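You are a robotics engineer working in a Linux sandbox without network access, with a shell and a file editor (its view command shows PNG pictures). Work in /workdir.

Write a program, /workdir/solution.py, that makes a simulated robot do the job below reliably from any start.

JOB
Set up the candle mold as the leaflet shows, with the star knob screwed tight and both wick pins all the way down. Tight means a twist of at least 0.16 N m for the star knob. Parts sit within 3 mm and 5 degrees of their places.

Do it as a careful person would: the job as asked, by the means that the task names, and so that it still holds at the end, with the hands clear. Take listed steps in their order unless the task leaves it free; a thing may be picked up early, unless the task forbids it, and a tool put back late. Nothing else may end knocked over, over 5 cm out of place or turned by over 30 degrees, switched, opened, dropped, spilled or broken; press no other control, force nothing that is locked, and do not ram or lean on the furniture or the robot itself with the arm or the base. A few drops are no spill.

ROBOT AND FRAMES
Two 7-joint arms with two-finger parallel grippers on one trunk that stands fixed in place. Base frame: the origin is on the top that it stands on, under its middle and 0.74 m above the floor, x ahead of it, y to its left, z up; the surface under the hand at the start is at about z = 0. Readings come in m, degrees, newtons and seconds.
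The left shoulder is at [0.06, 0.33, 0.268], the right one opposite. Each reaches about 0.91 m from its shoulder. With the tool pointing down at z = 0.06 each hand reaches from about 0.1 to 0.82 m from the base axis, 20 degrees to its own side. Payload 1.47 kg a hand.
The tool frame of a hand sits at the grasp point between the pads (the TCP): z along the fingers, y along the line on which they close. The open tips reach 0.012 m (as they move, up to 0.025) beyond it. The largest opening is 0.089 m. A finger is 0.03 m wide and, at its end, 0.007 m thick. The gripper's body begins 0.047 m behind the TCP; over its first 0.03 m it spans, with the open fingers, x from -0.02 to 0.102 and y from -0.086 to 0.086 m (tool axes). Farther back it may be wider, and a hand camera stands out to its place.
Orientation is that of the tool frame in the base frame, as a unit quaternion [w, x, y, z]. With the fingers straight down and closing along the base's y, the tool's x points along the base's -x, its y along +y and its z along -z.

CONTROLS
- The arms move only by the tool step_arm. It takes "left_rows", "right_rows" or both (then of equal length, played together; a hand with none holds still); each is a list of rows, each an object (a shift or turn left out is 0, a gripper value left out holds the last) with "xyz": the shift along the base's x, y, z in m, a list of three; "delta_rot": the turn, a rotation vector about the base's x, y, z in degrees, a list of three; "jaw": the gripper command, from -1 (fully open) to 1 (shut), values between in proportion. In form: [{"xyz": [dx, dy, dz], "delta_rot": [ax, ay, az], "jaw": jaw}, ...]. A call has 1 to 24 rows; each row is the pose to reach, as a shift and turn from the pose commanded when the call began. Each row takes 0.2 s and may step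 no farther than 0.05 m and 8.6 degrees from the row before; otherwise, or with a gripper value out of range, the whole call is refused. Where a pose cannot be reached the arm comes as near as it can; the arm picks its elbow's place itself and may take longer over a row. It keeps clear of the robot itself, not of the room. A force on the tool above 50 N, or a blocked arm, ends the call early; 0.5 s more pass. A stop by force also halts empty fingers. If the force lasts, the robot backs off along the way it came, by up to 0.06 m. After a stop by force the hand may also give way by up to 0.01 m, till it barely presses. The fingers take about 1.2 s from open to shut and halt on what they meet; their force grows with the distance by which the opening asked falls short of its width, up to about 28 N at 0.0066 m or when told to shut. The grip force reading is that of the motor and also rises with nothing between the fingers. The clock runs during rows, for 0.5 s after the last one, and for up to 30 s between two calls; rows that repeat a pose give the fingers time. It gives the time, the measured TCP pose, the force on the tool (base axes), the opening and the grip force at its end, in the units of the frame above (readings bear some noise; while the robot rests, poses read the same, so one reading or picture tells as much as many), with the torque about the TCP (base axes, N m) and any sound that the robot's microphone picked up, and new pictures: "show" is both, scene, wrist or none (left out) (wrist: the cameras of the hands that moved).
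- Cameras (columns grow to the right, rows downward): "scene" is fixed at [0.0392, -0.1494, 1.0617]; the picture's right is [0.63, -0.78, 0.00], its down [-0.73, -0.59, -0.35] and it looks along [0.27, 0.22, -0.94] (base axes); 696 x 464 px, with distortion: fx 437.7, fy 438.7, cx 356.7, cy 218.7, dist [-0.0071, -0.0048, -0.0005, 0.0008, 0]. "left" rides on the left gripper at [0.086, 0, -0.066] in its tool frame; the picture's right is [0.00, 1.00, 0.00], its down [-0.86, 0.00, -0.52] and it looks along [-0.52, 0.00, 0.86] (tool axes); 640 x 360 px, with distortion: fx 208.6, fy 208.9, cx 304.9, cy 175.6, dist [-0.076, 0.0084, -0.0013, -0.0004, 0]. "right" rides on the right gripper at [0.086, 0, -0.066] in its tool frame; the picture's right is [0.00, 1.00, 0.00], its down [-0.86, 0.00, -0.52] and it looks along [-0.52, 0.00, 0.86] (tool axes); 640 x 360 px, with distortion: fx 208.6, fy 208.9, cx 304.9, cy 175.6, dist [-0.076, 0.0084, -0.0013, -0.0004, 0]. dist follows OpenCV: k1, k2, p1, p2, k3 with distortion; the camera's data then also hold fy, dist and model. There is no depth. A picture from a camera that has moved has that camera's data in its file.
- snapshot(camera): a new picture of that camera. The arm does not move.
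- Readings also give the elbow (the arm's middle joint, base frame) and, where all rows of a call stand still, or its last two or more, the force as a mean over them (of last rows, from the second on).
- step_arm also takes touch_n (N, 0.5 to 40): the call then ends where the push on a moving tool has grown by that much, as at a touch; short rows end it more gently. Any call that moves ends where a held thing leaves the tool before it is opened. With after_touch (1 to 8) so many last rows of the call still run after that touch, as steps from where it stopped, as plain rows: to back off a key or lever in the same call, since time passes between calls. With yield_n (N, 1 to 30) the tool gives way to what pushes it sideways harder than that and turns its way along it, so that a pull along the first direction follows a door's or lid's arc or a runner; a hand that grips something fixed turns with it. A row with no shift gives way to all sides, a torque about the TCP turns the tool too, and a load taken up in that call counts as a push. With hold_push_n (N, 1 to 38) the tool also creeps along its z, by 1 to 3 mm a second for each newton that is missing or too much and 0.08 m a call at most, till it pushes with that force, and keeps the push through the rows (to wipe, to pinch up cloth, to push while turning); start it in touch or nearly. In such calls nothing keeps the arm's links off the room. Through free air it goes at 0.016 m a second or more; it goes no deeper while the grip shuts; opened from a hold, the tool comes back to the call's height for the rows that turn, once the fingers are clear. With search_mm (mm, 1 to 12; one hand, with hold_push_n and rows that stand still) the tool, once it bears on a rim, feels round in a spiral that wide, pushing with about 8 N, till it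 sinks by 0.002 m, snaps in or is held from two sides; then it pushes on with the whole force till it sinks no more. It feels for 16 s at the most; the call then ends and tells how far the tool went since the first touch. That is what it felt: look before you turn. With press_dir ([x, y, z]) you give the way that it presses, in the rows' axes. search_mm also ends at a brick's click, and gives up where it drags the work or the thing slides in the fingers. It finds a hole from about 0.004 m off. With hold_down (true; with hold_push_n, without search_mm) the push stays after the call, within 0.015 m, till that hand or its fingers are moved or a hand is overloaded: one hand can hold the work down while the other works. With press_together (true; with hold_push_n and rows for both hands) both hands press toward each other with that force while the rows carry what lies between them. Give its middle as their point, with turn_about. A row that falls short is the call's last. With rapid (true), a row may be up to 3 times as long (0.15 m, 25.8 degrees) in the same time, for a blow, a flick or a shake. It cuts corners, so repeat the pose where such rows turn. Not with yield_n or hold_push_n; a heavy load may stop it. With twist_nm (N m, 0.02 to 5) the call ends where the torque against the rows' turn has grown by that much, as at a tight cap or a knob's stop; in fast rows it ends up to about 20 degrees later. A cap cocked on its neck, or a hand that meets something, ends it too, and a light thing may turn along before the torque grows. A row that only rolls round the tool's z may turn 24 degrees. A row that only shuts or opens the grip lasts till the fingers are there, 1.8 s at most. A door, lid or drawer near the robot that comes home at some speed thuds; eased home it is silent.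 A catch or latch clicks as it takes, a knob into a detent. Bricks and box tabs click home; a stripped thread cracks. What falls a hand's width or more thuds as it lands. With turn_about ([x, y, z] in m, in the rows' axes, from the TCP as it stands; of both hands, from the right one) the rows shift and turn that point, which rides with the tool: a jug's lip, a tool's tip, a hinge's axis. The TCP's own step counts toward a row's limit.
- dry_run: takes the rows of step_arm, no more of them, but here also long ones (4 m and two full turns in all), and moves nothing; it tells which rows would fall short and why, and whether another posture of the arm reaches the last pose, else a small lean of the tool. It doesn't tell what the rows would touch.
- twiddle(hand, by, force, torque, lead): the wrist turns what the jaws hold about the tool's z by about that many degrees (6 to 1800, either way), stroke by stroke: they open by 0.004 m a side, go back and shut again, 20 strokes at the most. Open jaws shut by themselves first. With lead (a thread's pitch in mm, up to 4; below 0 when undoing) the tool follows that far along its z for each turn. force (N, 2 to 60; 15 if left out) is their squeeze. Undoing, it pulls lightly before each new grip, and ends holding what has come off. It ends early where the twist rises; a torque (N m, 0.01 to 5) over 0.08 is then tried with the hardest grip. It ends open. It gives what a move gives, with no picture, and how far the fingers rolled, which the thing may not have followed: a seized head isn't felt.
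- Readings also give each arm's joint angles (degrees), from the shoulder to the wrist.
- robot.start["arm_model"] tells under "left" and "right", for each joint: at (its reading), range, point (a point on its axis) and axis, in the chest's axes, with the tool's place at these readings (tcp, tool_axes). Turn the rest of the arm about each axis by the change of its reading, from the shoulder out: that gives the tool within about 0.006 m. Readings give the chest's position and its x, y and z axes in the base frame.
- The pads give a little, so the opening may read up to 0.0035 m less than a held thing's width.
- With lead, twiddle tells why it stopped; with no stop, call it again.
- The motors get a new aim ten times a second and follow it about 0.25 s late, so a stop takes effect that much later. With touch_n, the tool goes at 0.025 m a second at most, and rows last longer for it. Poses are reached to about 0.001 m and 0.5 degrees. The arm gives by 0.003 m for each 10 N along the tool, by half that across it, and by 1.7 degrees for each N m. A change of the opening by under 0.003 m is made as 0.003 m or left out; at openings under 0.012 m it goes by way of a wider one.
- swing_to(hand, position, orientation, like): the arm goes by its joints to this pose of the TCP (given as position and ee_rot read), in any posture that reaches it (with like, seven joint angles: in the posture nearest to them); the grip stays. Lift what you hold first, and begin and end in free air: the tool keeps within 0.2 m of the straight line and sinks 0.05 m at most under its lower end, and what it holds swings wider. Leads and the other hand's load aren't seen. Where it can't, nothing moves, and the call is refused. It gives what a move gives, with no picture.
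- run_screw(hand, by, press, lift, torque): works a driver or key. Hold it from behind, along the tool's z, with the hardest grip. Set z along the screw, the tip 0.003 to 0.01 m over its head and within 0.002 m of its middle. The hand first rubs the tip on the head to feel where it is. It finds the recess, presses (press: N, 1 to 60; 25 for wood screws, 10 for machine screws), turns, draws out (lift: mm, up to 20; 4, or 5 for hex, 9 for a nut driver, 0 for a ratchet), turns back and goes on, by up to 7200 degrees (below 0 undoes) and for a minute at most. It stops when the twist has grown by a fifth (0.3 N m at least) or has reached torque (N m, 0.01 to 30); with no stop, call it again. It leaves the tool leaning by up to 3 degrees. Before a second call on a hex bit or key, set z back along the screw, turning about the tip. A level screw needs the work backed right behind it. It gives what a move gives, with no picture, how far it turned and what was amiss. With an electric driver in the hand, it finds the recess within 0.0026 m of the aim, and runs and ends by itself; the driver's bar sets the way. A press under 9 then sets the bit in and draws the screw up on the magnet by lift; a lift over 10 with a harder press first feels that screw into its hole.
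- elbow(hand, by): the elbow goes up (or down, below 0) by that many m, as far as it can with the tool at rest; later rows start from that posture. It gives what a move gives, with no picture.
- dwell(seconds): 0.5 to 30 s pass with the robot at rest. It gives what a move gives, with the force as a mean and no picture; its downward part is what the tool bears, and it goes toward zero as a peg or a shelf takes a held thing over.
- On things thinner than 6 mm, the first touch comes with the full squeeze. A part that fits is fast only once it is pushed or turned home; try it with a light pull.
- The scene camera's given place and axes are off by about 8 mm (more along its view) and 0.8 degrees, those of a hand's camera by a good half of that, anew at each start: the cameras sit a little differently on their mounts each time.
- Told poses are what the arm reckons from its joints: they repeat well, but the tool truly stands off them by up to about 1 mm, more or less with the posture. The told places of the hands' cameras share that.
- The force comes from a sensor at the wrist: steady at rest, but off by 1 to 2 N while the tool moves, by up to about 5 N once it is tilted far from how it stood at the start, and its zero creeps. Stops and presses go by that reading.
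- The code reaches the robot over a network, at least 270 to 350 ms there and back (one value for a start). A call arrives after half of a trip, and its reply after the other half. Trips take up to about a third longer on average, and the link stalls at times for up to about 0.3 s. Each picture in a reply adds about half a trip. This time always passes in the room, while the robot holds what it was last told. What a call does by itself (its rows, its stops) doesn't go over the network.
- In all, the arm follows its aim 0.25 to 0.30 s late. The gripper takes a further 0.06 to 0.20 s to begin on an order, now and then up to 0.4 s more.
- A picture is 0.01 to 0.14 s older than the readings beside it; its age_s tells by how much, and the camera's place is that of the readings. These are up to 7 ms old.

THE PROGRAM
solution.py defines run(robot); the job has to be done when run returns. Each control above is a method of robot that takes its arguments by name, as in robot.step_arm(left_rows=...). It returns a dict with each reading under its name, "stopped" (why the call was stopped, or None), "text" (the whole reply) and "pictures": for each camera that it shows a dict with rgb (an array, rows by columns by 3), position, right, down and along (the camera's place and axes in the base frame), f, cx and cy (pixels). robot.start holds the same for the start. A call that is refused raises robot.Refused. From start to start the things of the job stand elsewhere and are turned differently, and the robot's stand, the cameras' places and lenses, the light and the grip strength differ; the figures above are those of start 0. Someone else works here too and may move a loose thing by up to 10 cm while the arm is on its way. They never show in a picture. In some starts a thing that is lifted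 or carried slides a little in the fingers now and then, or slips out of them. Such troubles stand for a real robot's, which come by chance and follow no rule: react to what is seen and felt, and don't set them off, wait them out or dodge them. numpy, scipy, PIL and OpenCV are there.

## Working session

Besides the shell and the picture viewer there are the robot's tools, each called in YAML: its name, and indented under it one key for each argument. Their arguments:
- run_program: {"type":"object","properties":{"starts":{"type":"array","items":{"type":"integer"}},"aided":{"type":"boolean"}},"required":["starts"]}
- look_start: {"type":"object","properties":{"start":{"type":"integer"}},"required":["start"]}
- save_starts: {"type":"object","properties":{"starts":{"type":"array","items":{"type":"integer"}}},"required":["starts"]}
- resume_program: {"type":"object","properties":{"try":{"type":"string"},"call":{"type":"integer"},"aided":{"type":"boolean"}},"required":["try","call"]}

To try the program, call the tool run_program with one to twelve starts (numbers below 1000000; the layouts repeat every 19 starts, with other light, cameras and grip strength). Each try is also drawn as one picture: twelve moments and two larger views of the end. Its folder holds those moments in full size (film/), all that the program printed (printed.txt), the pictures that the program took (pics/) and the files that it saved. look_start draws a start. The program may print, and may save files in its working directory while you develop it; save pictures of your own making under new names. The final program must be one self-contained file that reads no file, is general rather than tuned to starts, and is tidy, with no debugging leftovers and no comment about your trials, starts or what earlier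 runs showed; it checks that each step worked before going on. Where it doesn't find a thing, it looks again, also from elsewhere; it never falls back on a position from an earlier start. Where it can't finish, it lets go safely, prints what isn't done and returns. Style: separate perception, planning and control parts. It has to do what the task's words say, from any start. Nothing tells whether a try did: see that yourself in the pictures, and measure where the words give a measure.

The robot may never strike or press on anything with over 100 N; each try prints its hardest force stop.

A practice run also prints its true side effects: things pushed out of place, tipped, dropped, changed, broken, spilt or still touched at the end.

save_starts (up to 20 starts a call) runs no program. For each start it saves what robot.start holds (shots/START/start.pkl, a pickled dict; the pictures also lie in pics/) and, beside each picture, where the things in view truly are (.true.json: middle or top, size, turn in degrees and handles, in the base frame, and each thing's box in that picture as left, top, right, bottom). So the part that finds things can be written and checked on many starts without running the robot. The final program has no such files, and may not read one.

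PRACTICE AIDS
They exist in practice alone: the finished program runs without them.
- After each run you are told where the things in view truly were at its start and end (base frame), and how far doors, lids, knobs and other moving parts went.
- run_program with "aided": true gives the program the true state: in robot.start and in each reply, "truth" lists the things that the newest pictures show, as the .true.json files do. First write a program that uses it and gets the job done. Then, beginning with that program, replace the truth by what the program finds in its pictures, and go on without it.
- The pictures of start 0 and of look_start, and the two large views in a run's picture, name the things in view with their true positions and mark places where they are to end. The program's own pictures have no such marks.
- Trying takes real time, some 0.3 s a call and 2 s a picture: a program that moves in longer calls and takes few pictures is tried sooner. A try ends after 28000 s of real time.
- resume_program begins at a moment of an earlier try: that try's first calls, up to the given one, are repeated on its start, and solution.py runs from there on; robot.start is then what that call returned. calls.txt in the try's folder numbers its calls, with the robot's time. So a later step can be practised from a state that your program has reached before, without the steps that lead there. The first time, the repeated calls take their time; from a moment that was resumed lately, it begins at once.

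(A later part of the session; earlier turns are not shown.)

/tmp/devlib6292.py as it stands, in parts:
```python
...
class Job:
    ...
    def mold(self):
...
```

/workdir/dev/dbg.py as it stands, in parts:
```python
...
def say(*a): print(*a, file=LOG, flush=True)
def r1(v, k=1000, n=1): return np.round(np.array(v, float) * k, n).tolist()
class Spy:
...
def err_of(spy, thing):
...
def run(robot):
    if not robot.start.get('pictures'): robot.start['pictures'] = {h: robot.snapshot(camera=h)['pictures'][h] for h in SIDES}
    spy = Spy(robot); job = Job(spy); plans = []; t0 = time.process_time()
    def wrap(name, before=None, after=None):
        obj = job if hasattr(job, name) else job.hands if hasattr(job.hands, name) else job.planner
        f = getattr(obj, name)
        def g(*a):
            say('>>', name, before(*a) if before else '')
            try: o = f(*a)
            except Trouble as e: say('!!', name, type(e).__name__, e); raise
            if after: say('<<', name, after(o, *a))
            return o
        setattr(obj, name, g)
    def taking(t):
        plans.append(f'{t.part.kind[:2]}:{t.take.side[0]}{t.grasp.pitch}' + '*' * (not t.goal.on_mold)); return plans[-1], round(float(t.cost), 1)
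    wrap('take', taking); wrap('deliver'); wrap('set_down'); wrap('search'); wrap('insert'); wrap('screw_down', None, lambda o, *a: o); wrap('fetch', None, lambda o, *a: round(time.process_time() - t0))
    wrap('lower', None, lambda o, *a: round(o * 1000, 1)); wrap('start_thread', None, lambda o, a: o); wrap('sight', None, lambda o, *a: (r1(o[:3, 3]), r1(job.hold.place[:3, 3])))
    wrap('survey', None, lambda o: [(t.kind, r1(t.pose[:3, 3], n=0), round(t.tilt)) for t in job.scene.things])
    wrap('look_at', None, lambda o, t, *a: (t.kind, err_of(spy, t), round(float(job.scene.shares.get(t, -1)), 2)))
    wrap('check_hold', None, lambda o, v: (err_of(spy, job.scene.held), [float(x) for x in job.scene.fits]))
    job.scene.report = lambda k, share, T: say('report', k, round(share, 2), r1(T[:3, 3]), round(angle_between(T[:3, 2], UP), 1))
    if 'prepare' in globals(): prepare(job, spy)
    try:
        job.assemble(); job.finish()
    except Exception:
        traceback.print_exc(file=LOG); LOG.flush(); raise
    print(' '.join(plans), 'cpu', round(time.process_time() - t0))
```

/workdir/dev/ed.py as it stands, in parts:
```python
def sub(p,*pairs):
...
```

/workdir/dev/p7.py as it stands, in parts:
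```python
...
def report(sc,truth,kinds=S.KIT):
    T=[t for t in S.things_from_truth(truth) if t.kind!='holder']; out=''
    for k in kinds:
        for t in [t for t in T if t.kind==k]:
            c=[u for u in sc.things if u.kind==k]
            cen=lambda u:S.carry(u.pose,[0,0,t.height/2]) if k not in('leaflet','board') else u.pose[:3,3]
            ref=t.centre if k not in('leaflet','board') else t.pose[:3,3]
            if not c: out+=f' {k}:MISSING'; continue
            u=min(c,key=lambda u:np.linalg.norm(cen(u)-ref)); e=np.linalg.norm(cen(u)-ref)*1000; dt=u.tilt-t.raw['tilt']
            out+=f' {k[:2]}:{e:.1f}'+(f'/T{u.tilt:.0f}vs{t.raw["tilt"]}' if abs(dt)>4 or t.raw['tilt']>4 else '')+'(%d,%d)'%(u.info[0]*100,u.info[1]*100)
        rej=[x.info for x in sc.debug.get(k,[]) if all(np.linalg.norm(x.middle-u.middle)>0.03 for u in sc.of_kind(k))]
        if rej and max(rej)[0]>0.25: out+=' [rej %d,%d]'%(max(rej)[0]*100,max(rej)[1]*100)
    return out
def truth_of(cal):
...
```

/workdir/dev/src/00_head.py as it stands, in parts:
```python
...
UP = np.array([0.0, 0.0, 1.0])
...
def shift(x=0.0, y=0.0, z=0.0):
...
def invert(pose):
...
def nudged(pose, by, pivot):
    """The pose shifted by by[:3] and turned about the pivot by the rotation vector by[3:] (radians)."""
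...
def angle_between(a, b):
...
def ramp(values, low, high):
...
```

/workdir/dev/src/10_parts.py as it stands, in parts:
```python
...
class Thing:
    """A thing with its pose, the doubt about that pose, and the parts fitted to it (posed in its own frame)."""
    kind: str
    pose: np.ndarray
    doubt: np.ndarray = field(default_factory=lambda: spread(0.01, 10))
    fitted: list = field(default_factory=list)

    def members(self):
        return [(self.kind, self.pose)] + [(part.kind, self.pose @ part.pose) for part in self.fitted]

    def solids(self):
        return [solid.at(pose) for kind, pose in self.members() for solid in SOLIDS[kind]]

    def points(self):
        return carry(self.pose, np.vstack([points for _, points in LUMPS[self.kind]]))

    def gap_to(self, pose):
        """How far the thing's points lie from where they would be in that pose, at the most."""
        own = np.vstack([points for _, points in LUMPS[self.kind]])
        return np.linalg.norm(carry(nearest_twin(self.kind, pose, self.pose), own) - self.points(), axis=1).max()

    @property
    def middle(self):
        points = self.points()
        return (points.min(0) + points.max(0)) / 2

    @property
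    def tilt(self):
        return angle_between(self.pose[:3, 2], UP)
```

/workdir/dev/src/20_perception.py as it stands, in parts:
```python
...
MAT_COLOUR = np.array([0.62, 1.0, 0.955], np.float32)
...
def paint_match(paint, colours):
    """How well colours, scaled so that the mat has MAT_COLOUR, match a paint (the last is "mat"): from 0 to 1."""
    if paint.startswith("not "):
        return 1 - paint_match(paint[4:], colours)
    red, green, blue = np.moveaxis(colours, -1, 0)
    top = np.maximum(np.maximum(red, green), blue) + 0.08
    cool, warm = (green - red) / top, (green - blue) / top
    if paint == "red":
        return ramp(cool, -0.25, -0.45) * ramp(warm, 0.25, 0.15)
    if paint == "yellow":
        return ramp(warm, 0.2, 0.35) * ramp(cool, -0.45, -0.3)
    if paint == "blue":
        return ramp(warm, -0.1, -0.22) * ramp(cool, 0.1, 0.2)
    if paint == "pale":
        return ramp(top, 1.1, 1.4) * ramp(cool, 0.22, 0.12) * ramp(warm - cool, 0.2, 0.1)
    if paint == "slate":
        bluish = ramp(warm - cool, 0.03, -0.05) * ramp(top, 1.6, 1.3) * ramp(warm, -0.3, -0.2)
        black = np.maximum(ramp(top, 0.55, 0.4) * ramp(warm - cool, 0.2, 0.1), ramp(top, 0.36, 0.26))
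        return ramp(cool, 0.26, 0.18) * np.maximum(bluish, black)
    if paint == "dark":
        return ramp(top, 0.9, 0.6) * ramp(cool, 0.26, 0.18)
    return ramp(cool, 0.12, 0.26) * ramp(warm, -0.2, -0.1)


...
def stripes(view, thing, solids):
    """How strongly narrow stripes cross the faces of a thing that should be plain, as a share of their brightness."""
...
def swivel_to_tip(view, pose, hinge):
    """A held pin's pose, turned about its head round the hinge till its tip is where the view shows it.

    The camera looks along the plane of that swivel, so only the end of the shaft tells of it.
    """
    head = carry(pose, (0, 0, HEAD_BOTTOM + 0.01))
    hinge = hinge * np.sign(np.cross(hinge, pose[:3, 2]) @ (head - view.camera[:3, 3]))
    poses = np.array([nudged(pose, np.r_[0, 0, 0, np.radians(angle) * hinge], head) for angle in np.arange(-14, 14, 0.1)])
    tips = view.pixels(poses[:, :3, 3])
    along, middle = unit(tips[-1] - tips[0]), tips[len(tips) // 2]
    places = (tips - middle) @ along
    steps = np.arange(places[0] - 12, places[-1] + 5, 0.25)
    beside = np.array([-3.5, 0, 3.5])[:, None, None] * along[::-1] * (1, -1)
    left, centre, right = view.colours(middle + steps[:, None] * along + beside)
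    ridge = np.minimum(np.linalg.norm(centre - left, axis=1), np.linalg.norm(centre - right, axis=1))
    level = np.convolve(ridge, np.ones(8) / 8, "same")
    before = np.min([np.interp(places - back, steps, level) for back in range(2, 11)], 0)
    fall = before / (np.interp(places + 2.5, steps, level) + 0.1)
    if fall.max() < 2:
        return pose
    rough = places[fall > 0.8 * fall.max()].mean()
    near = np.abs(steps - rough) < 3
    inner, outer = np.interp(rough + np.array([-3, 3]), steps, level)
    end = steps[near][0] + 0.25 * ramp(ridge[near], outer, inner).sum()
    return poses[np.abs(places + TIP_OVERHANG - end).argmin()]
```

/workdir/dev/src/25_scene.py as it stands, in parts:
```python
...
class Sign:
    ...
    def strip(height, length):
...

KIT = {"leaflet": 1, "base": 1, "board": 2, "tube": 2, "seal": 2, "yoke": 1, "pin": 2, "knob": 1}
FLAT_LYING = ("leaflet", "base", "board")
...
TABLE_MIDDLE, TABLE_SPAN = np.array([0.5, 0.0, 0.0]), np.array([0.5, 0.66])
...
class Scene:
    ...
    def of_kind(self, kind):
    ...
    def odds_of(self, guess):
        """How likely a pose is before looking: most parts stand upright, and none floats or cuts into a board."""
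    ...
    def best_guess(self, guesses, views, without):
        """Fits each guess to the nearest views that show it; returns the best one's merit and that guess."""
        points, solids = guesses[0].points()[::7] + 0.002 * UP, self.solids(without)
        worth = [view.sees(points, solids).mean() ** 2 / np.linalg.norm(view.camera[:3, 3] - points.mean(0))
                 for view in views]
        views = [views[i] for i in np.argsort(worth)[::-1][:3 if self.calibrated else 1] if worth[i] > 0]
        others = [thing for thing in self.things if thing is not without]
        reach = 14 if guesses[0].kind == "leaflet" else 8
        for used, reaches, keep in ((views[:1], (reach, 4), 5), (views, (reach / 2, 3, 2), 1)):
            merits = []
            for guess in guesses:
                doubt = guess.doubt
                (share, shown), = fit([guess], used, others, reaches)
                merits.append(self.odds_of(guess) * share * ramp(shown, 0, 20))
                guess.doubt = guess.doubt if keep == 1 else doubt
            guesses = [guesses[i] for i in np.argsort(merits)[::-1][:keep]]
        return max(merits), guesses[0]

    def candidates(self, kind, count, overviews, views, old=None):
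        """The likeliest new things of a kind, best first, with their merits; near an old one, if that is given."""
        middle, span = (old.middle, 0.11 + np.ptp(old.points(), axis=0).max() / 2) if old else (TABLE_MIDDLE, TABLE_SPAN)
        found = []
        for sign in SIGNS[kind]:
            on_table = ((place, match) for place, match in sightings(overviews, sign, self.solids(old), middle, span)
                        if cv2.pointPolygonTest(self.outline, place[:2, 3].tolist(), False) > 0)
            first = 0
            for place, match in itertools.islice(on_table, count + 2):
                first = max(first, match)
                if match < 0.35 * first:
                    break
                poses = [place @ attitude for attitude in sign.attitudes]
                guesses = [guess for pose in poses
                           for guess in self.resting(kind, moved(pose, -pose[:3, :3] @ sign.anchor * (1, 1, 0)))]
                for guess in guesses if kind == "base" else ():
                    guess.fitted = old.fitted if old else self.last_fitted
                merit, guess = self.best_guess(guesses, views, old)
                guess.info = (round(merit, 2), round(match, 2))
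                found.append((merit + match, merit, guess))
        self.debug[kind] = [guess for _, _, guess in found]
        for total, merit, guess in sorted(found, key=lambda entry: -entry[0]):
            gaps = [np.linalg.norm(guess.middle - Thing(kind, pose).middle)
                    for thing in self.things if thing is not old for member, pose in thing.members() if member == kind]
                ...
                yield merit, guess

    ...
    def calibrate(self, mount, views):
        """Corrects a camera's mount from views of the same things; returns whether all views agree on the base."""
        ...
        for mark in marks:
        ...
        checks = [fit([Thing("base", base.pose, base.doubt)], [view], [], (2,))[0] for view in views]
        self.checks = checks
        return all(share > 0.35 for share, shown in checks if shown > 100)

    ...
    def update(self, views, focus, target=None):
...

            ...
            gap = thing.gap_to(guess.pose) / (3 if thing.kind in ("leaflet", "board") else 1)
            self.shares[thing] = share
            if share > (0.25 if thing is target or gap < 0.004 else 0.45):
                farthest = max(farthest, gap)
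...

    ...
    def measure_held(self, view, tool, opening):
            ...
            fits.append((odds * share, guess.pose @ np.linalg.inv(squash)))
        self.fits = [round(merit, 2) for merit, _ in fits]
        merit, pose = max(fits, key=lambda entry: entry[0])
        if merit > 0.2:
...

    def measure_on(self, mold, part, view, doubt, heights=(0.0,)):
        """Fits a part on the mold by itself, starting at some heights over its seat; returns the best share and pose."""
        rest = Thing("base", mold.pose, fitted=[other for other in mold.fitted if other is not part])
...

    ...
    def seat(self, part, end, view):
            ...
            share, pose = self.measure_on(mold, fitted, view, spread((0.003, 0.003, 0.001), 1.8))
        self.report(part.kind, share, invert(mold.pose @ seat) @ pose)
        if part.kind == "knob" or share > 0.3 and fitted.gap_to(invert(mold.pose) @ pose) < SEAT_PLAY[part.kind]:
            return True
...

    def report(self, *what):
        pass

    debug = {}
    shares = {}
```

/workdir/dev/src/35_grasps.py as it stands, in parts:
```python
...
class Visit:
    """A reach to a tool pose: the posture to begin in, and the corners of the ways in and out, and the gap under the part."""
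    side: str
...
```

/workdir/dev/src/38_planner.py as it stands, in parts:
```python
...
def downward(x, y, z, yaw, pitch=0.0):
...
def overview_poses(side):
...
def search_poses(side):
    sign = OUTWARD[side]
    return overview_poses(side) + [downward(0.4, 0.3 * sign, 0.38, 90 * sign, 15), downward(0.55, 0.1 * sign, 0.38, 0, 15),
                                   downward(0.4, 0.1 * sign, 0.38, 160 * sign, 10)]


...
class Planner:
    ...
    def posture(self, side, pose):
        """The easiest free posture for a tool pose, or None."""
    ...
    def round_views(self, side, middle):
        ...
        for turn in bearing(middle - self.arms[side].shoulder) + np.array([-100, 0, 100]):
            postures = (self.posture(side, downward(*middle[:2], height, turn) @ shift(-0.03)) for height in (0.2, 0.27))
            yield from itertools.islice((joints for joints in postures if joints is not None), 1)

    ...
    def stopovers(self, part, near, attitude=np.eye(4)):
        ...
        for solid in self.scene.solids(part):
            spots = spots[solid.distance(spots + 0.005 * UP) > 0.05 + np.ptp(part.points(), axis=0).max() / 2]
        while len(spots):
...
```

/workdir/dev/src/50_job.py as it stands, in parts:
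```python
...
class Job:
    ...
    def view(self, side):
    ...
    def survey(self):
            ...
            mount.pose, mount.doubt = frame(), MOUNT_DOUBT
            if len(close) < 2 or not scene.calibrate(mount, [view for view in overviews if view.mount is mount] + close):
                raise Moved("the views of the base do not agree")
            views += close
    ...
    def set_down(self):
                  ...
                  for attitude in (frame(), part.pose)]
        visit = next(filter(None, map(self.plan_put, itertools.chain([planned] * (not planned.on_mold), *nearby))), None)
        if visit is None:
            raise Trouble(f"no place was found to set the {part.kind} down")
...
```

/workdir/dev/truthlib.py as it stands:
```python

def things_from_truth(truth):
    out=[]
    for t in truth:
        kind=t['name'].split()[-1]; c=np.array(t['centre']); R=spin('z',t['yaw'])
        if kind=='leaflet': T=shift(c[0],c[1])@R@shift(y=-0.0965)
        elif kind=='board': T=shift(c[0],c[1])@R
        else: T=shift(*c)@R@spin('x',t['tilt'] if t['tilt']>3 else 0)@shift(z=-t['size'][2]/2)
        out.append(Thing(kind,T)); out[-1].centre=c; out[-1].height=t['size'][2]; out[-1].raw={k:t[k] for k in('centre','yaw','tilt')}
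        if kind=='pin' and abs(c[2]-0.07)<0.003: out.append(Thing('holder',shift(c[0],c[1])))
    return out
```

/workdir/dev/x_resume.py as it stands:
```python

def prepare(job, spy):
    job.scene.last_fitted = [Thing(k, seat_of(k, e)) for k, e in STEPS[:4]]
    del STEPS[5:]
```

```bash
cd /workdir/dev; cat mock1.py; cat data.py; cat replay.py
```

```text
"""Offline closed-loop mock: kinematics, crude contacts, flat renderer. usage: mock1.py start[:trouble] ..."""
import sys,pickle,json,time,glob,cv2,numpy as np
sys.path.insert(0,'/workdir/dev')
from data import S
from scipy.spatial.transform import Rotation
TILT={(8,'seal'):178,(10,'seal'):-2,(13,'knob'):-10,(16,'seal'):87,(18,'knob'):23}
def all_truth(st):
    d={}
    for k in (st%19,st%19+19):
      for f in glob.glob(f'/workdir/shots/{k}/pics/*.true.json'):
        for x in json.load(open(f))['things']: d[(x['name'],tuple(np.round(x['centre'],2)))]=x
    return list(d.values())
PAINT=dict(metal=(150,150,150),red=(190,40,35),yellow=(235,200,70),slate=(55,57,65),blue=(40,110,210),pale=(225,225,222)); PAINT['not mat']=(165,140,115)
class Mock:
    class Refused(Exception): pass
    def __init__(s,st,trouble='',seed=0):
        s.rng=np.random.default_rng(st+1000*seed); s.trouble=trouble
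        s.start=pickle.load(open(f'/workdir/shots/{st}/start.pkl','rb')); s.things=[]
        for t in S.things_from_truth(all_truth(st)):
            if any(u.kind==t.kind and np.linalg.norm(u.middle-t.middle)<0.02 for u in s.things): continue
            if t.kind in('seal','knob') and t.tilt>3:
                h=TILT.get((st%19,t.kind))
                if h is None:
                    b=min([u for u in S.things_from_truth(all_truth(st)) if u.kind=='board'],key=lambda u:np.linalg.norm(u.middle-t.centre)); d=t.centre-b.middle; h=np.degrees(np.arctan2(d[1],d[0])); h=90*round(h/90)
                t.pose=S.shift(*t.centre)@S.spin('z',h)@S.spin('y',t.raw['tilt'])@S.spin('z',30)@S.shift(z=-t.height/2)
            s.things.append(t)
        B=[t for t in s.things if t.kind=='board']; b0=[t for t in s.things if t.kind=='base'][0]
        if len(B)==1:
            c=np.mean([t.middle for t in s.things if t.kind=='pin'],0); s.things.append(S.Thing('board',S.shift(*(c*(1,1,0)))@S.spin('z',0)@S.shift(*(-c*(1,1,0)))@B[0].pose)); d=S.unit((c-B[0].middle)*(1,1,0)); ax=np.eye(3)[np.abs(d).argmax()]*np.sign(d[np.abs(d).argmax()]); s.things[-1].pose=S.moved(B[0].pose,ax*0.45)
        s.base=[t for t in s.things if t.kind=='base'][0]; s.base.pose=S.moved(s.base.pose,(0,0,-s.base.pose[2,3]))
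        s.table=(-0.1,0.65,-0.5,0.7) if s.base.pose[0,3]<0.35 else (-0.1,1.05,-0.39,0.38)
        s.arms={h:S.Arm(h,s.start) for h in S.SIDES}; s.q={h:np.array(s.start[h+'_joint angles']) for h in S.SIDES}; s.op={h:0.0889 for h in S.SIDES}
        s.mount={h:S.Mount(np.array([0.086,0,-0.066]),S.nudged(np.eye(4),s.rng.normal(size=6)*np.r_[[0.004]*3,[0.007]*3],np.zeros(3))) for h in S.SIDES}
        s.held={}; s.t=0; s.force=0; s.twist=0; s.knob=None; s.seated=[]; s.pics=0; s.carried=0; s.log=[]; s.side='left'
        s.start.update(s.out()); s.start['pictures']={h:s.picture(h,False) for h in S.SIDES}
    def tool(s,h): return s.arms[h].tool(s.q[h])
    def out(s,stopped=None):
        o=dict(stopped=stopped,time_s=round(s.t,1),text='')
        for h in S.SIDES:
            T=s.tool(h); x,y,z,w=Rotation.from_matrix(T[:3,:3]).as_quat()
            o.update({h+'_position':T[:3,3].round(4).tolist(),h+'_ee_rot':[w,x,y,z],h+'_joint angles':s.q[h].round(1).tolist(),h+'_opening':s.op[h],h+'_grasp_force':20*(h in s.held),h+'_contact_force':[0,0,s.force],h+'_ft_torque':[0,0,s.twist]})
        return o
    def picture(s,h,draw=True):
        T=s.tool(h); R=T[:3,:3]@np.array([[0,1,0],[-0.8572,0,-0.515],[-0.515,0,0.8572]]).T
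        p=dict(position=S.carry(T,[0.086,0,-0.066]),right=R[:,0],down=R[:,1],along=R[:,2],f=208.6,fy=208.6,cx=305.,cy=176.,dist=[0]*5,rgb=np.zeros((360,640,3),np.uint8))
        if not draw: return p
        V=S.View(p,s.mount[h],T,s.op[h]); im=np.zeros((1080,1920,3),np.uint8); im[:]=(140,105,75); C=S.invert(V.camera); eye=V.camera[:3,3]
        def fill(P,col):
            L=S.carry(C,P)
            if L[:,2].max()<0.02: return
            if L[:,2].min()<0.02:
                a=L[L[:,2]>=0.02][:,None]; b=L[L[:,2]<0.02][None]; L=np.vstack([a[:,0],(a+(b-a)*((a[...,2:]-0.02)/(a[...,2:]-b[...,2:]))).reshape(-1,3)])
            u=((L[:,:2]/L[:,2:]*208.6+(305,176))+0.5)*3-0.5
            cv2.fillConvexPoly(im,np.int32(np.round(cv2.convexHull(np.float32(u))*16)),col,8,4)
        fill(S.lattice(s.table[:2],s.table[2:],(0,)),(70,113,108)); items=[]
        for t in s.things:
            if t.kind in('board','base'):
                if t.kind=='board': fill(t.points(),PAINT['not mat']); continue
                fill(S.carry(t.pose,S.slab(0.17,0.076,0.01,0,0.012)),(120,120,120)); fill(S.carry(t.pose,S.RIMS['base'][0][0]),(225,225,228))
                for r in S.RIMS['base'][1:]: fill(S.carry(t.pose,r[0]),(175,175,178))
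            for i,(paint,l) in enumerate(S.LUMPS[t.kind]):
                P=S.carry(t.pose,l); lv=1 if t.kind=='seal' and t in s.seated else 0
                items.append((np.linalg.norm(P.mean(0)-eye)+lv-0.2*(t.kind in('yoke','knob','pin') and P[:,2].mean()>0.1)-0.1*(t.kind in('knob','pin') and P[:,2].mean()>0.118),P,PAINT[paint],t if i==len(S.LUMPS[t.kind])-1 or t.kind=='yoke' else None))
        for so in V.hand: items.append((np.linalg.norm(so.pose[:3,3]-eye)-0.3,so.surface(),(35,35,35),None))
        for _,P,col,t in sorted(items,key=lambda x:-x[0]):
            fill(P,col)
            if t and t.kind!='base':
                for rim,face,side in S.RIMS.get(t.kind,[]):
                    R_=S.carry(t.pose,rim)
                    if face*t.pose[:3,2]@(eye-R_.mean(0))>0: fill(R_,(240,240,240) if side>0 else (25,22,22))
        im=cv2.GaussianBlur(cv2.resize(im,(640,360),interpolation=cv2.INTER_AREA),(0,0),0.6)
        p['rgb']=np.uint8(np.clip(im+s.rng.normal(size=im.shape)*2,0,255)); s.pics+=1; s.last=p['rgb']
        return p
    def snapshot(s,camera): s.t+=0.5; return dict(pictures={camera:s.picture(camera)},stopped=None)
    def sync(s):
        for h,(t,pl) in s.held.items():
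            if t is not s.knob: t.pose=s.tool(h)@pl
    def check(s,h,path,what):
        held=s.held.get(h); T=s.arms[h].tool(path)
        near=[t for t in s.things if not(held and t is held[0])]
        sp=S.Space(s.arms[h],[x for t in near for x in t.solids()],s.arms[S.OTHER[h]],s.q[S.OTHER[h]]); sp.other_radii=sp.other_radii-0.06
        g=min(sp.hand_gaps(T,s.op[h]).min()+0.002,sp.link_gaps(path).min()+0.01)
        if held and what=='swing': g=min(g,sp.load_gaps(T,S.Thing(held[0].kind,held[1])).min()+0.003)
        if g<-0.0025: print(f'   !! collision {what} {h} {g*1000:.1f} mm at t={s.t:.0f}')
    def events(s,h,goal):
        kind,_,what=s.trouble.partition('.')
        if h in s.held and s.held[h][0].kind==kind and what.startswith('drop'):
            t,_=s.held.pop(h); s.op[h]=0; s.trouble=''; att=what[4:] or '0'
            R=S.spin('z',s.rng.uniform(0,360))@(S.spin('x',float(att)) if kind=='yoke' else S.spin('y',float(att))@S.spin('z',30))
            for _ in range(200):
                p=t.middle*(1,1,0)+s.rng.normal(size=3)*(0.08,0.08,0); u=S.Thing(kind,R); u.pose=S.moved(R,p-u.middle*(1,1,0)-(0,0,u.points()[:,2].min()))
                if all(x.distance(u.points()).min()>0.005 for o in s.things if o is not t for x in o.solids()) and s.table[2]+0.08<p[1]<s.table[3]-0.08 and 0.2<p[0]<s.table[1]-0.08: break
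            t.pose=u.pose; print('   [dropped at',p.round(2),']'); return 'the thing left the hand'
        if h in s.held and s.held[h][0].kind==kind and what=='slide':
            t,pl=s.held[h]; s.held[h]=(t,S.invert(s.tool(h))@S.moved(t.pose,(0,0,-0.004))); s.trouble=''; print('   [slid]')
        if what=='move':
            for t in s.things:
                if t.kind==kind and t not in s.seated and np.linalg.norm((t.middle-goal)[:2])<0.06 and goal[2]<0.3 and (kind!='base' or h in s.held):
                    for _ in range(200):
                        a=s.rng.uniform(0,6.3); d=s.rng.uniform(0.03,0.1); N=S.nudged(np.eye(4),np.array([d*np.cos(a),d*np.sin(a),0,0,0,s.rng.normal()*0.3]),t.middle*(1,1,0)); u=S.Thing(kind,N@t.pose)
                        if kind!='base': u.pose[2,3]-=u.points()[:,2].min()
                        P=np.vstack([x.surface() for x in u.solids()])
                        if all(x.distance(P).min()>0.005 for o in s.things if o is not t and o not in s.seated for x in o.solids()) and u.middle[0]>0.17:
                            t.pose=u.pose
                            for o in s.seated if kind=='base' else (): o.pose=N@o.pose
                            print('   [moved by %.0f mm]'%(d*1000)); break
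                    s.trouble=''; break
    def swing_to(s,hand,position,orientation,like):
        path=np.linspace(s.q[hand],like,20); s.check(hand,path,'swing'); s.t+=1.5+np.abs(path[0]-path[-1]).max()/60
        s.q[hand]=np.array(like); s.sync(); st=s.events(hand,np.array(position)); s.sync(); return s.out(st)
    def floor(s,t):
        """lowest height for the held thing's lowest point"""
        P=t.points(); low=P[P[:,2]<P[:,2].min()+0.001].mean(0); end=t.pose[:3,3] if t.tilt<90 else S.carry(t.pose,[0,0,S.TUBE_LENGTH]); loc=S.carry(S.invert(s.base.pose),end)
        if abs(loc[0])<0.085 and abs(loc[1])<0.038:
            e=np.hypot(abs(loc[0])-(0 if t.kind in('yoke','knob') else 0.045),loc[1]); s.err=e; ok=e<{'tube':0.002,'seal':0.002}.get(t.kind,0.0013)
            return S.SEAT_HEIGHT[t.kind]+(0 if ok and t.kind!='knob' else S.ENTRY_DEPTH[t.kind]),ok
        return 0.0,False
    def goto(s,h,poses):
        path=s.arms[h].follow(s.q[h],poses)
        if path is None:
            lo,hi=s.arms[h].low.copy(),s.arms[h].high.copy(); s.arms[h].low=lo-5; s.arms[h].high=hi+5; path=s.arms[h].follow(s.q[h],poses); s.arms[h].low,s.arms[h].high=lo,hi
        if path is None: print('   !! fell short',h,s.t); return
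        s.check(h,path,'move'); s.q[h]=path[-1]; s.sync()
    def step_arm(s,**k):
        st=None; s.force=0; s.twist=0
        for h in S.SIDES:
            rows=k.get(h+'_rows')
            if rows is None: continue
            assert 1<=len(rows)<=24,len(rows)
            X=np.array([[0]*6]+[list(r.get('xyz',[0,0,0]))+list(r.get('delta_rot',[0,0,0])) for r in rows],float); d=np.diff(X,axis=0); T=s.tool(h)
            assert np.linalg.norm(d[:,:3],axis=1).max()<=0.05 and (np.linalg.norm(d[:,3:],axis=1).max()<=8.6 or np.abs(np.cross(d[:,3:],T[:3,2])).max()<0.01 and np.abs(d[:,3:]).max()<=24)
            s.t+=0.9+0.2*len(rows)
            ps=[S.frame(Rotation.from_rotvec(x[3:],degrees=True).as_matrix()@T[:3,:3],T[:3,3]+x[:3]) for x in X[1:]]
            held=s.held.get(h)
            if 'hold_push_n' in k and not X[:,3:].any(): ps=[S.moved(T,(0,0,-0.01))]
            if held and held[0] is s.knob:
                if X[-1,2]>0 and not X[-1,3:].any(): s.force=-3; continue
                if s.tight and 'twist_nm' in k: s.twist=0.23; st='the torque grew'; continue
            elif held and ps[-1][2,3]<T[2,3]:
                u=S.Thing(held[0].kind,ps[-1]@held[1]); f,ok=s.floor(u); over=f-u.points()[:,2].min()
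                if over>0:
                    if 'touch_n' not in k and 'hold_push_n' not in k: print('   !! rammed',over)
                    ps=[S.moved(ps[-1],(0,0,over))]; st='touch'; s.log.append(f'{held[0].kind[:2]}{s.err*1000:.1f}') if f>0 and 'touch_n' in k else 0
            if held and held[0].kind=='knob' and s.knob is None and 'hold_push_n' in k and X[-1,3:].any() and s.floor(held[0])[1]: s.knob=held[0]; s.tight=False
            if 'jaw' in rows[-1]:
                s.t+=1; want=(1-rows[-1]['jaw'])/2*0.0889
                if want>s.op[h]:
                    s.op[h]=want
                    if held:
                        t=s.held.pop(h)[0]; f,ok=s.floor(t); t.pose=S.moved(t.pose,(0,0,(f-t.points()[:,2].min()) if t is not s.knob else 0))
                        if ok and t not in s.seated:
                            loc=S.invert(s.base.pose)@t.pose; t.pose=s.base.pose@S.nearest_twin(t.kind,S.seat_of(t.kind,0 if t.kind in('yoke','knob') else np.sign(loc[0,3])),loc,t.kind=='knob'); s.seated.append(t)
                        elif not ok and t.tilt<(60 if t.kind=='seal' else 25): t.pose=S.shift(*t.pose[:2,3],f)@S.spin('z',S.heading(t.pose))
                        elif t.kind=='yoke' and t.tilt<80: t.pose=S.shift(*t.pose[:2,3],f)@S.spin('z',S.heading(t.pose))@S.shift(x=0.03*np.sign(t.pose[2,0])); print('   [toppled]')
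                        elif not ok: print('   [left tilted %.0f]'%t.tilt)
                elif not held:
                    old=s.op[h]; s.op[h]=want; best=None
                    for t in s.things if want<old-0.004 and (want==0 or abs(want-0.0475)<1e-4 or abs(want-0.0405)<1e-4) else ():
                        if t.kind in S.SEAT_HEIGHT:
                            P=S.lattice(np.linspace(-0.015,0.015,7),np.arange(-old/2,old/2,0.0005),(0.006,0.012,0.018)); ins=np.min([x.distance(S.carry(T,P)) for x in t.solids()],0)<0
                            if ins.any(): best=(t,P[ins,1].min(),P[ins,1].max())
                    if best:
                        t,a,b=best; s.op[h]=b-a if t.kind!='knob' else 0.032; s.held[h]=(t,S.shift(y=-(a+b)/2)@S.invert(T)@t.pose); s.sync()
                        if t in s.seated and t is not s.knob: s.seated.remove(t)
            s.goto(h,ps)
        return s.out(st)
    def twiddle(s,hand,by,lead,torque):
        s.t+=110; assert s.knob; T=s.tool(hand); s.held.pop(hand,None); s.op[hand]=0.048; d=s.knob.pose[2,3]-S.SEAT_HEIGHT['knob']
        s.knob.pose=s.base.pose@S.seat_of('knob',0)@S.spin('z',S.heading(T)-S.heading(s.base.pose)); s.goto(hand,[S.moved(T,(0,0,-d))]); s.tight=True
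        return s.out('the twist at the wrist rose to the torque asked for')
if __name__=='__main__':
    for a in sys.argv[1:]:
        st,_,tr=a.partition(':'); m=Mock(int(st),tr); t0=time.time(); print('==',a,flush=True); J=S.Job(m); plans=[]
        take=J.take
        def logged(t): plans.append(f'{t.part.kind[:2]}:{t.take.side[0]}{t.grasp.pitch}({t.cost:.0f})'+'*'*(not t.goal.on_mold)); take(t)
        J.take=logged; J.assemble(); J.finish()
        print('  ',' '.join(plans),'|',' '.join(m.log),f'| seated {len(m.seated)} sim {m.t:.0f} pics {m.pics} cpu {time.time()-t0:.0f}',flush=True); cv2.imwrite('/tmp/last.png',m.last[:,:,::-1])
import pickle,glob,sys,json,numpy as np,cv2
sys.path.insert(0,'/workdir/dev')
from sheet import sheet
np.set_printoptions(precision=4,suppress=True,linewidth=200)
def load(run):
    fs=sorted(glob.glob(f'/workdir/runs/{run}/view*.pkl'))
    return [pickle.load(open(f,'rb')) for f in fs] if fs else pickle.load(open(f'/workdir/runs/{run}/log.pkl','rb'))
def tile(ims,cols,out):
    ims=list(ims)
    while len(ims)%cols: ims.append(np.zeros_like(ims[0]))
    cv2.imwrite(out,np.vstack([np.hstack(ims[i:i+cols]) for i in range(0,len(ims),cols)])[:,:,::-1])
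RUNS=sorted(r.split('/')[-1] for r in glob.glob('/workdir/runs/009*'))
import subprocess,importlib.util
def lib():
    src=''.join(open(f).read() for f in sorted(glob.glob('/workdir/dev/src/[0-5]*.py')))+open('/workdir/dev/truthlib.py').read()
    import os,types; m=types.ModuleType('devlib'); f='/tmp/devlib%d.py'%os.getpid(); open(f,'w').write(src); sys.modules['devlib']=m; exec(compile(src,f,'exec'),m.__dict__); return m
S=lib()
def tool_of(v,side=None):
    side=side or v['side']; w,x,y,z=v['state'][side+'_ee_rot']; return S.frame(S.Rotation.from_quat([x,y,z,w]).as_matrix(),v['state'][side+'_position'])
def new_mounts(): return {h:S.Mount(np.array([0.086,0,-0.066])) for h in S.SIDES}
def view_of(v,mounts): return S.View(v['pic'],mounts[v['side']],tool_of(v),v['state'][v['side']+'_opening'])
def draw(view,things,reach=3,zoom=1,box=None,others=()):
    im=view.rgb; x0=y0=0
    if box is not None:
        c=view.pixels(box[0][None])[0]; x0=int(np.clip(c[0]-box[1],0,640-2*box[1])); y0=int(np.clip(c[1]-box[2],0,360-2*box[2])); im=im[y0:y0+2*box[2],x0:x0+2*box[1]]
    im=cv2.resize(im,None,fx=zoom,fy=zoom,interpolation=cv2.INTER_CUBIC)
    mem=[(t,k,p,[s.at(p) for s in S.SOLIDS[k]]) for t in list(things)+[o for o in others if o not in things] for k,p in t.members()]
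    for t,k,p,own in mem:
        if k=='holder' or t not in things: continue
        P,sl,off,sure=S.find_edges(view,k,p,[s for m in mem if m[3] is not own for s in m[3]],reach)
        if len(P):
            for u,o,s in zip((view.pixels(P)-(x0,y0)+0.5)*zoom-0.5,off,sure):
                good=s*np.exp(-o*o/2); cv2.circle(im,tuple(np.round(u).astype(int).tolist()),int(zoom>2),(0,255,0) if good>0.4 else (255,0,255),-1)
    return im
"""Replays the survey of a real run from its pickled views: gives scene, mounts."""
from data import *
import re
def replay(run):
    V=load(run); L=open(f'/workdir/runs/{run}/log.txt').read(); n=len(re.findall(r'view\d+',L[:L.index('<< survey')]))
    start=pickle.load(open('/workdir/shots/%d/start.pkl'%(int(run.split('start')[1])%38 if int(run.split('start')[1])>38 else int(run.split('start')[1])),'rb'))
    arms={h:S.Arm(h,start) for h in S.SIDES}; sc=S.Scene([a.column(0.065) for a in arms.values()]); M=new_mounts()
    for h in S.SIDES: M[h].place=next(S.carry(S.invert(tool_of(v)),v['pic']['position']) for v in V if v['side']==h)
    W=[view_of(v,M) for v in V]; ov=W[:4]; sc.map_table(ov); sc.discover(ov,ov,("leaflet","base","board","seal","yoke"))
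    for h in S.SIDES: sc.calibrate(M[h],[w for w in W[:n] if w.mount is M[h]])
    sc.things,sc.calibrated=[],True; sc.discover(ov,W[:n])
    return V,W,sc,M,n,arms
```

```bash
cd /workdir/dev; cat ed.py; python3 - <<'EOF'
from ed import sub
sub('src/25_scene.py',
("""                merits.append(self.odds_of(guess) * share * ramp(shown, 0, 20))
""","""                striped = sum(ramp(stripes(view, guess, solids), 0.12, 0.25) / len(used) for view in used)
                merits.append(self.odds_of(guess) * share * ramp(shown, 0, 20) * (1 - striped / 2))
"""),
('KIT = {"leaflet": 1, "base": 1, "board": 2, "tube": 2, "seal": 2, "yoke": 1, "pin": 2, "knob": 1}',
 'KIT = {"leaflet": 1, "base": 1, "board": 2, "tube": 2, "seal": 2, "pin": 2, "yoke": 1, "knob": 1}'))
EOF
cat s3.py; cat s4.py; ls ../runs
```

```text
def sub(p,*pairs):
    p='/workdir/dev/'+p; s=open(p).read()
    for a,b in pairs:
        assert s.count(a)==1,(p,a,s.count(a)); s=s.replace(a,b)
    open(p,'w').write(s)
from replay import *
import replay as R
run='014_start23'
V=load(run); start=pickle.load(open('/workdir/shots/23/start.pkl','rb'))
arms={h:S.Arm(h,start) for h in S.SIDES}; sc=S.Scene([a.column(0.065) for a in arms.values()]); M=new_mounts()
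sc.last_fitted=[S.Thing(k,S.seat_of(k,e)) for k,e in S.STEPS[:4]]
for h in S.SIDES: M[h].place=next(S.carry(S.invert(tool_of(v)),v['pic']['position']) for v in V if v['side']==h)
W=[view_of(v,M) for v in V]; ov=W[:4]; sc.map_table(ov); sc.discover(ov,ov,("leaflet","base","board","seal","yoke")); n=10
for h in S.SIDES: sc.calibrate(M[h],[w for w in W[:n] if w.mount is M[h]])
sc.things,sc.calibrated=[],True; sc.discover(ov,W[:n])
y=sc.of_kind('yoke')[0]; print(y.middle,y.tilt,S.heading(y.pose),[(g.info,round(g.tilt)) for g in sc.debug['yoke']]); print(sc.of_kind('leaflet')[0].pose)
pickle.dump(([(t.kind,t.pose,[(f.kind,f.pose) for f in t.fitted]) for t in sc.things],sc.bare_spots),open('/tmp/sc23.pkl','wb'))
tile([draw(w,[y]+sc.of_kind('leaflet'),others=sc.things) for w in W[:4]],2,'/tmp/a.png')
from data import *
import time
things,spots=pickle.load(open('/tmp/sc23.pkl','rb')); start=pickle.load(open('/workdir/shots/23/start.pkl','rb'))
arms={h:S.Arm(h,start) for h in S.SIDES}; sc=S.Scene([a.column(0.065) for a in arms.values()]); sc.bare_spots=spots
sc.things=[S.Thing(k,p,fitted=[S.Thing(*f) for f in F]) for k,p,F in things]; q={}
P=S.Planner(arms,sc,q.get); q.update(P.rest); y=sc.of_kind('yoke')[0]; t0=time.time()
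T=[(t[0],t[2].pitch,t[2].pose[:3,3].round(3),v.side,round(v.cost,1)) for t in P.takes(y) if (v:=t[3]())]; print(len(T)); [print(t) for t in T[:10]]
tr=P.fetch([y],S.Goal(sc.of_kind('base')[0].pose@S.seat_of('yoke',0),True)); print(tr.cost,tr.take.side,tr.grasp.pitch,tr.goal.pose,time.time()-t0)
002_start13
004_start0
005_start1
006_start20
006_start9
007_start10
007_start5
007_start7
008_start7
009_start19
009_start21
009_start22
009_start23
009_start27
009_start29
009_start32
009_start35
009_start37
010_start5
010_start7
011_start1
011_start11
011_start14
011_start2
011_start3
011_start7
012_start19
012_start21
012_start22
012_start23
012_start24
012_start26
012_start27
012_start29
012_start32
012_start34
012_start35
012_start37
013_start23
014_start23
015_start23
```

```bash
cd /workdir/dev; cp -r src src_bak_016; python3 - <<'EOF'
from ed import sub
sub('src/25_scene.py',
("                guess.info = (round(merit, 2), round(match, 2))\n",""),
("        self.debug[kind] = [guess for _, _, guess in found]\n",""),
("        self.checks = checks\n",""),
("            self.shares[thing] = share\n",""),
("        self.fits = [round(merit, 2) for merit, _ in fits]\n",""),
("        self.report(part.kind, share, invert(mold.pose @ seat) @ pose)\n",""),
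("""
    def report(self, *what):
        pass

    debug = {}
    shares = {}
""",""))
sub('dbg.py',
("""    wrap('look_at', None, lambda o, t, *a: (t.kind, err_of(spy, t), round(float(job.scene.shares.get(t, -1)), 2)))
    wrap('check_hold', None, lambda o, v: (err_of(spy, job.scene.held), [float(x) for x in job.scene.fits]))
    job.scene.report = lambda k, share, T: say('report', k, round(share, 2), r1(T[:3, 3]), round(angle_between(T[:3, 2], UP), 1))
""","""    shares, fits, scene = {}, [], job.scene
    follow, measure_on, best_guess, plain_fit = scene.follow, scene.measure_on, scene.best_guess, fit
    def spy_follow(thing, view, old):
        o = follow(thing, view, old); shares[old] = o[0]; return o
    def spy_on(mold, part, *a):
        share, pose = measure_on(mold, part, *a); T = invert(mold.pose @ part.pose) @ pose
        say('report', part.kind, round(share, 2), r1(T[:3, 3]), round(angle_between(T[:3, 2], UP), 1)); return share, pose
    def spy_fit(things, *a):
        o = plain_fit(things, *a)
        if len(things) == 1 and scene.held and things[0].kind == scene.held.kind: fits.append(round(float(o[0][0]), 2))
        return o
    scene.follow, scene.measure_on, globals()['fit'] = spy_follow, spy_on, spy_fit
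    wrap('look_at', None, lambda o, t, *a: (t.kind, err_of(spy, t), round(float(shares.get(t, -1)), 2)))
    wrap('check_hold', None, lambda o, v: (err_of(spy, job.scene.held), fits[-4:]))
"""))
sub('p7.py',("+'(%d,%d)'%(u.info[0]*100,u.info[1]*100)",""),
("""        rej=[x.info for x in sc.debug.get(k,[]) if all(np.linalg.norm(x.middle-u.middle)>0.03 for u in sc.of_kind(k))]
        if rej and max(rej)[0]>0.25: out+=' [rej %d,%d]'%(max(rej)[0]*100,max(rej)[1]*100)
""",""))
EOF
awk 'length>120{print FILENAME": "FNR": "length}' src/*.py; for f in src/*.py; do echo "$f: head $(head -3 $f | cut -c1-20 | tr '\n' '|') tail $(tail -2 $f | cut -c1-20 | tr '\n' '|')"; done; python3 -m pyflakes --version; python3 -m pycodestyle --version
```

```text
src/20_perception.py: 249: 122
src/25_scene.py: 201: 121
src/25_scene.py: 312: 121
src/35_grasps.py: 72: 126
src/38_planner.py: 21: 123
src/38_planner.py: 71: 121
src/50_job.py: 106: 121
src/50_job.py: 195: 121
src/00_head.py: head """Sets up the two-c||The file has five pa| tail     return Solid(shi||
src/10_parts.py: head ||# ==================| tail     def tilt(self):|        return angle|
src/15_hand.py: head ||FULL_OPENING = 0.088| tail                for w|    return fingers +|
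src/20_perception.py: head ||# ==================| tail     end = steps[near|    return poses[np.|
src/25_scene.py: head ||@dataclass| tail             self.thi|        return False|
src/30_planning.py: head |# ==================|# Planning| tail         choices = [l|        return next(|
src/35_grasps.py: head |@dataclass(eq=False)|class Grasp:| tail     return best||
src/38_planner.py: head ||THREAD_START = 150.0| tail                 retu|        raise Stuck(|
src/40_control.py: head ||# ==================| tail                     |        return False|
src/50_job.py: head ||# ==================| tail     job.assemble()|    job.finish()|
python3.13: No module named pyflakes
python3.13: No module named pycodestyle
```

```bash
cd /workdir/dev; python3 - <<'EOF'
from ed import sub
sub('src/20_perception.py',
("""    poses = np.array([nudged(pose, np.r_[0, 0, 0, np.radians(angle) * hinge], head) for angle in np.arange(-14, 14, 0.1)])
""","""    poses = np.array([nudged(pose, np.r_[0, 0, 0, angle * hinge], head)
                      for angle in np.radians(np.arange(-14, 14, 0.1))])
"""),
('''"""How well colours, scaled so that the mat has MAT_COLOUR, match a paint (the last is "mat"): from 0 to 1."""''',
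 '''"""How well colours, scaled so that the mat has MAT_COLOUR, match a paint or "not" a paint: from 0 to 1."""'''),
("""    if paint == "red":
        return ramp(cool, -0.25""","""    if paint == "mat":
        return ramp(cool, 0.12, 0.26) * ramp(warm, -0.2, -0.1)
    if paint == "red":
        return ramp(cool, -0.25"""),
("""    if paint == "dark":
        return ramp(top, 0.9, 0.6) * ramp(cool, 0.26, 0.18)
    return ramp(cool, 0.12, 0.26) * ramp(warm, -0.2, -0.1)
""","""    if paint == "dark":
        return ramp(top, 0.9, 0.6) * ramp(cool, 0.26, 0.18)
    raise ValueError(paint)
"""))
sub('src/25_scene.py',
("""        middle, span = (old.middle, 0.11 + np.ptp(old.points(), axis=0).max() / 2) if old else (TABLE_MIDDLE, TABLE_SPAN)
""","""        middle, span = (old.middle, 0.11 + old.size / 2) if old else (TABLE_MIDDLE, TABLE_SPAN)
"""),
('''"""Fits a part on the mold by itself, starting at some heights over its seat; returns the best share and pose."""''',
 '''"""Fits a part on the mold by itself, from some heights over its seat; returns the best share and pose."""'''))
sub('src/10_parts.py',
("""    @property
    def tilt(self):""","""    @property
    def size(self):
        return np.ptp(self.points(), axis=0).max()

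    @property
    def tilt(self):"""))
sub('src/35_grasps.py',
('''"""A reach to a tool pose: the posture to begin in, and the corners of the ways in and out, and the gap under the part."""''',
 '''"""A reach to a tool pose: the first posture, the corners of the ways in and out, and the gap under the part."""'''))
sub('src/38_planner.py',
("""    return overview_poses(side) + [downward(0.4, 0.3 * sign, 0.38, 90 * sign, 15), downward(0.55, 0.1 * sign, 0.38, 0, 15),
                                   downward(0.4, 0.1 * sign, 0.38, 160 * sign, 10)]
""","""    return overview_poses(side) + [downward(x, y * sign, 0.38, yaw * sign, pitch)
                                   for x, y, yaw, pitch in ((0.4, 0.3, 90, 15), (0.55, 0.1, 0, 15), (0.4, 0.1, 160, 10))]
""".replace("""    return overview_poses(side) + [downward(x, y * sign, 0.38, yaw * sign, pitch)
                                   for x, y, yaw, pitch in ((0.4, 0.3, 90, 15), (0.55, 0.1, 0, 15), (0.4, 0.1, 160, 10))]
""","""    more = ((0.4, 0.3, 90, 15), (0.55, 0.1, 0, 15), (0.4, 0.1, 160, 10))
    return overview_poses(side) + [downward(x, y * sign, 0.38, yaw * sign, pitch) for x, y, yaw, pitch in more]
""")),
("""            postures = (self.posture(side, downward(*middle[:2], height, turn) @ shift(-0.03)) for height in (0.2, 0.27))
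""","""            postures = (self.posture(side, downward(*middle[:2], z, turn) @ shift(-0.03)) for z in (0.2, 0.27))
"""),
("0.05 + np.ptp(part.points(), axis=0).max() / 2]","0.05 + part.size / 2]"))
sub('src/50_job.py',
("""            if len(close) < 2 or not scene.calibrate(mount, [view for view in overviews if view.mount is mount] + close):
""","""            far = [view for view in overviews if view.mount is mount]
            if len(close) < 2 or not scene.calibrate(mount, far + close):
"""),
("""        visit = next(filter(None, map(self.plan_put, itertools.chain([planned] * (not planned.on_mold), *nearby))), None)
""","""        goals = itertools.chain([] if planned.on_mold else [planned], *nearby)
        visit = next(filter(None, map(self.plan_put, goals)), None)
"""))
import glob
for i,f in enumerate(sorted(glob.glob('src/*.py'))):
    s=open(f).read().strip('\n')+'\n'; open(f,'w').write(('\n\n' if i else '')+s)
EOF
awk 'length>120{print FILENAME": "FNR": "length}' src/*.py; ./build.sh x_resume.py 2>&1 | tail -1; ./build.sh dev/x_resume.py; head -5 truthlib.py
```

```text
2169 solution.py
2173 solution.py

def things_from_truth(truth):
    out=[]
    for t in truth:
        kind=t['name'].split()[-1]; c=np.array(t['centre']); R=spin('z',t['yaw'])
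```

```bash
cd /workdir/dev; export OMP_NUM_THREADS=1; (python3 mock1.py 7 2:yoke.drop90 4:yoke.drop180 5:seal.drop180 3:knob.slide 1:pin.drop87 2:tube.move > /tmp/mock_a.txt 2>&1 &) ; sleep 1; echo started
```

```text
started
```

resume_program:
  try: "012_start23"
  call: 124
  aided: true

```text
start 23: the program ran to its end; ended at 606 s after 172 calls; force stops 0; side effects: none; picture: runs/016_start23/film.png
truly, at the start (base frame, m): mold base middle [0.48, -0.054, 0.062], turned -18.0 degrees; mold seal middle [0.317, -0.095, 0.018], turned 0.0 degrees; mold tube middle [0.23, -0.035, 0.052], turned 0.0 degrees; wick pin middle [0.319, -0.027, 0.07], turned 0.0 degrees; mold seal middle [0.712, -0.091, 0.018], turned 142.0 degrees; mold tube middle [0.846, 0.093, 0.025], turned -48.0 degrees; wick pin middle [0.681, -0.029, 0.07], turned 0.0 degrees; mold yoke middle [0.275, 0.032, 0.018], turned 0.0 degrees; star knob middle [0.691, 0.026, 0.021], turned -131.0 degrees; candle mold leaflet middle [0.562, 0.195, 0.133], turned -5.0 degrees; yoke board middle [0.275, -0.04, 0.025], turned 0.0 degrees; star knob board middle [0.725, -0.04, 0.025], turned 0.0 degrees
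truly, at the end (base frame, m): mold base middle [0.48, -0.054, 0.062], turned -18.0 degrees; mold seal middle [0.438, -0.041, 0.019], turned 36.0 degrees; mold tube middle [0.523, -0.068, 0.063], turned 33.0 degrees; wick pin middle [0.319, -0.027, 0.07], turned 0.0 degrees; mold seal middle [0.523, -0.068, 0.019], turned 150.0 degrees; mold tube middle [0.438, -0.041, 0.063], turned -22.0 degrees; wick pin middle [0.681, -0.029, 0.07], turned 0.0 degrees; mold yoke middle [0.481, -0.054, 0.108], turned -18.0 degrees; star knob middle [0.691, 0.026, 0.021], turned -131.0 degrees
At the yoke: the right arm was stopped on its way: stopped (right hand): the held thing left the tool; the commanded pose is now the measured one.
At the yoke: the right arm was stopped on its way: stopped (right hand): the held thing left the tool; the commanded pose is now the measured one.
At the yoke: things at the yoke are not as they were.
At the yoke: things at the yoke are not as they were.
At the yoke: things at the yoke are not as they were.
Not done: the knob is not tight.
yo:r-180* yo:r-120* yo:r-30* yo:r0 yo:r-30* yo:r-30* yo:l0* yo:l0 yo:r-180* yo:r-120* yo:r0 cpu 91
```

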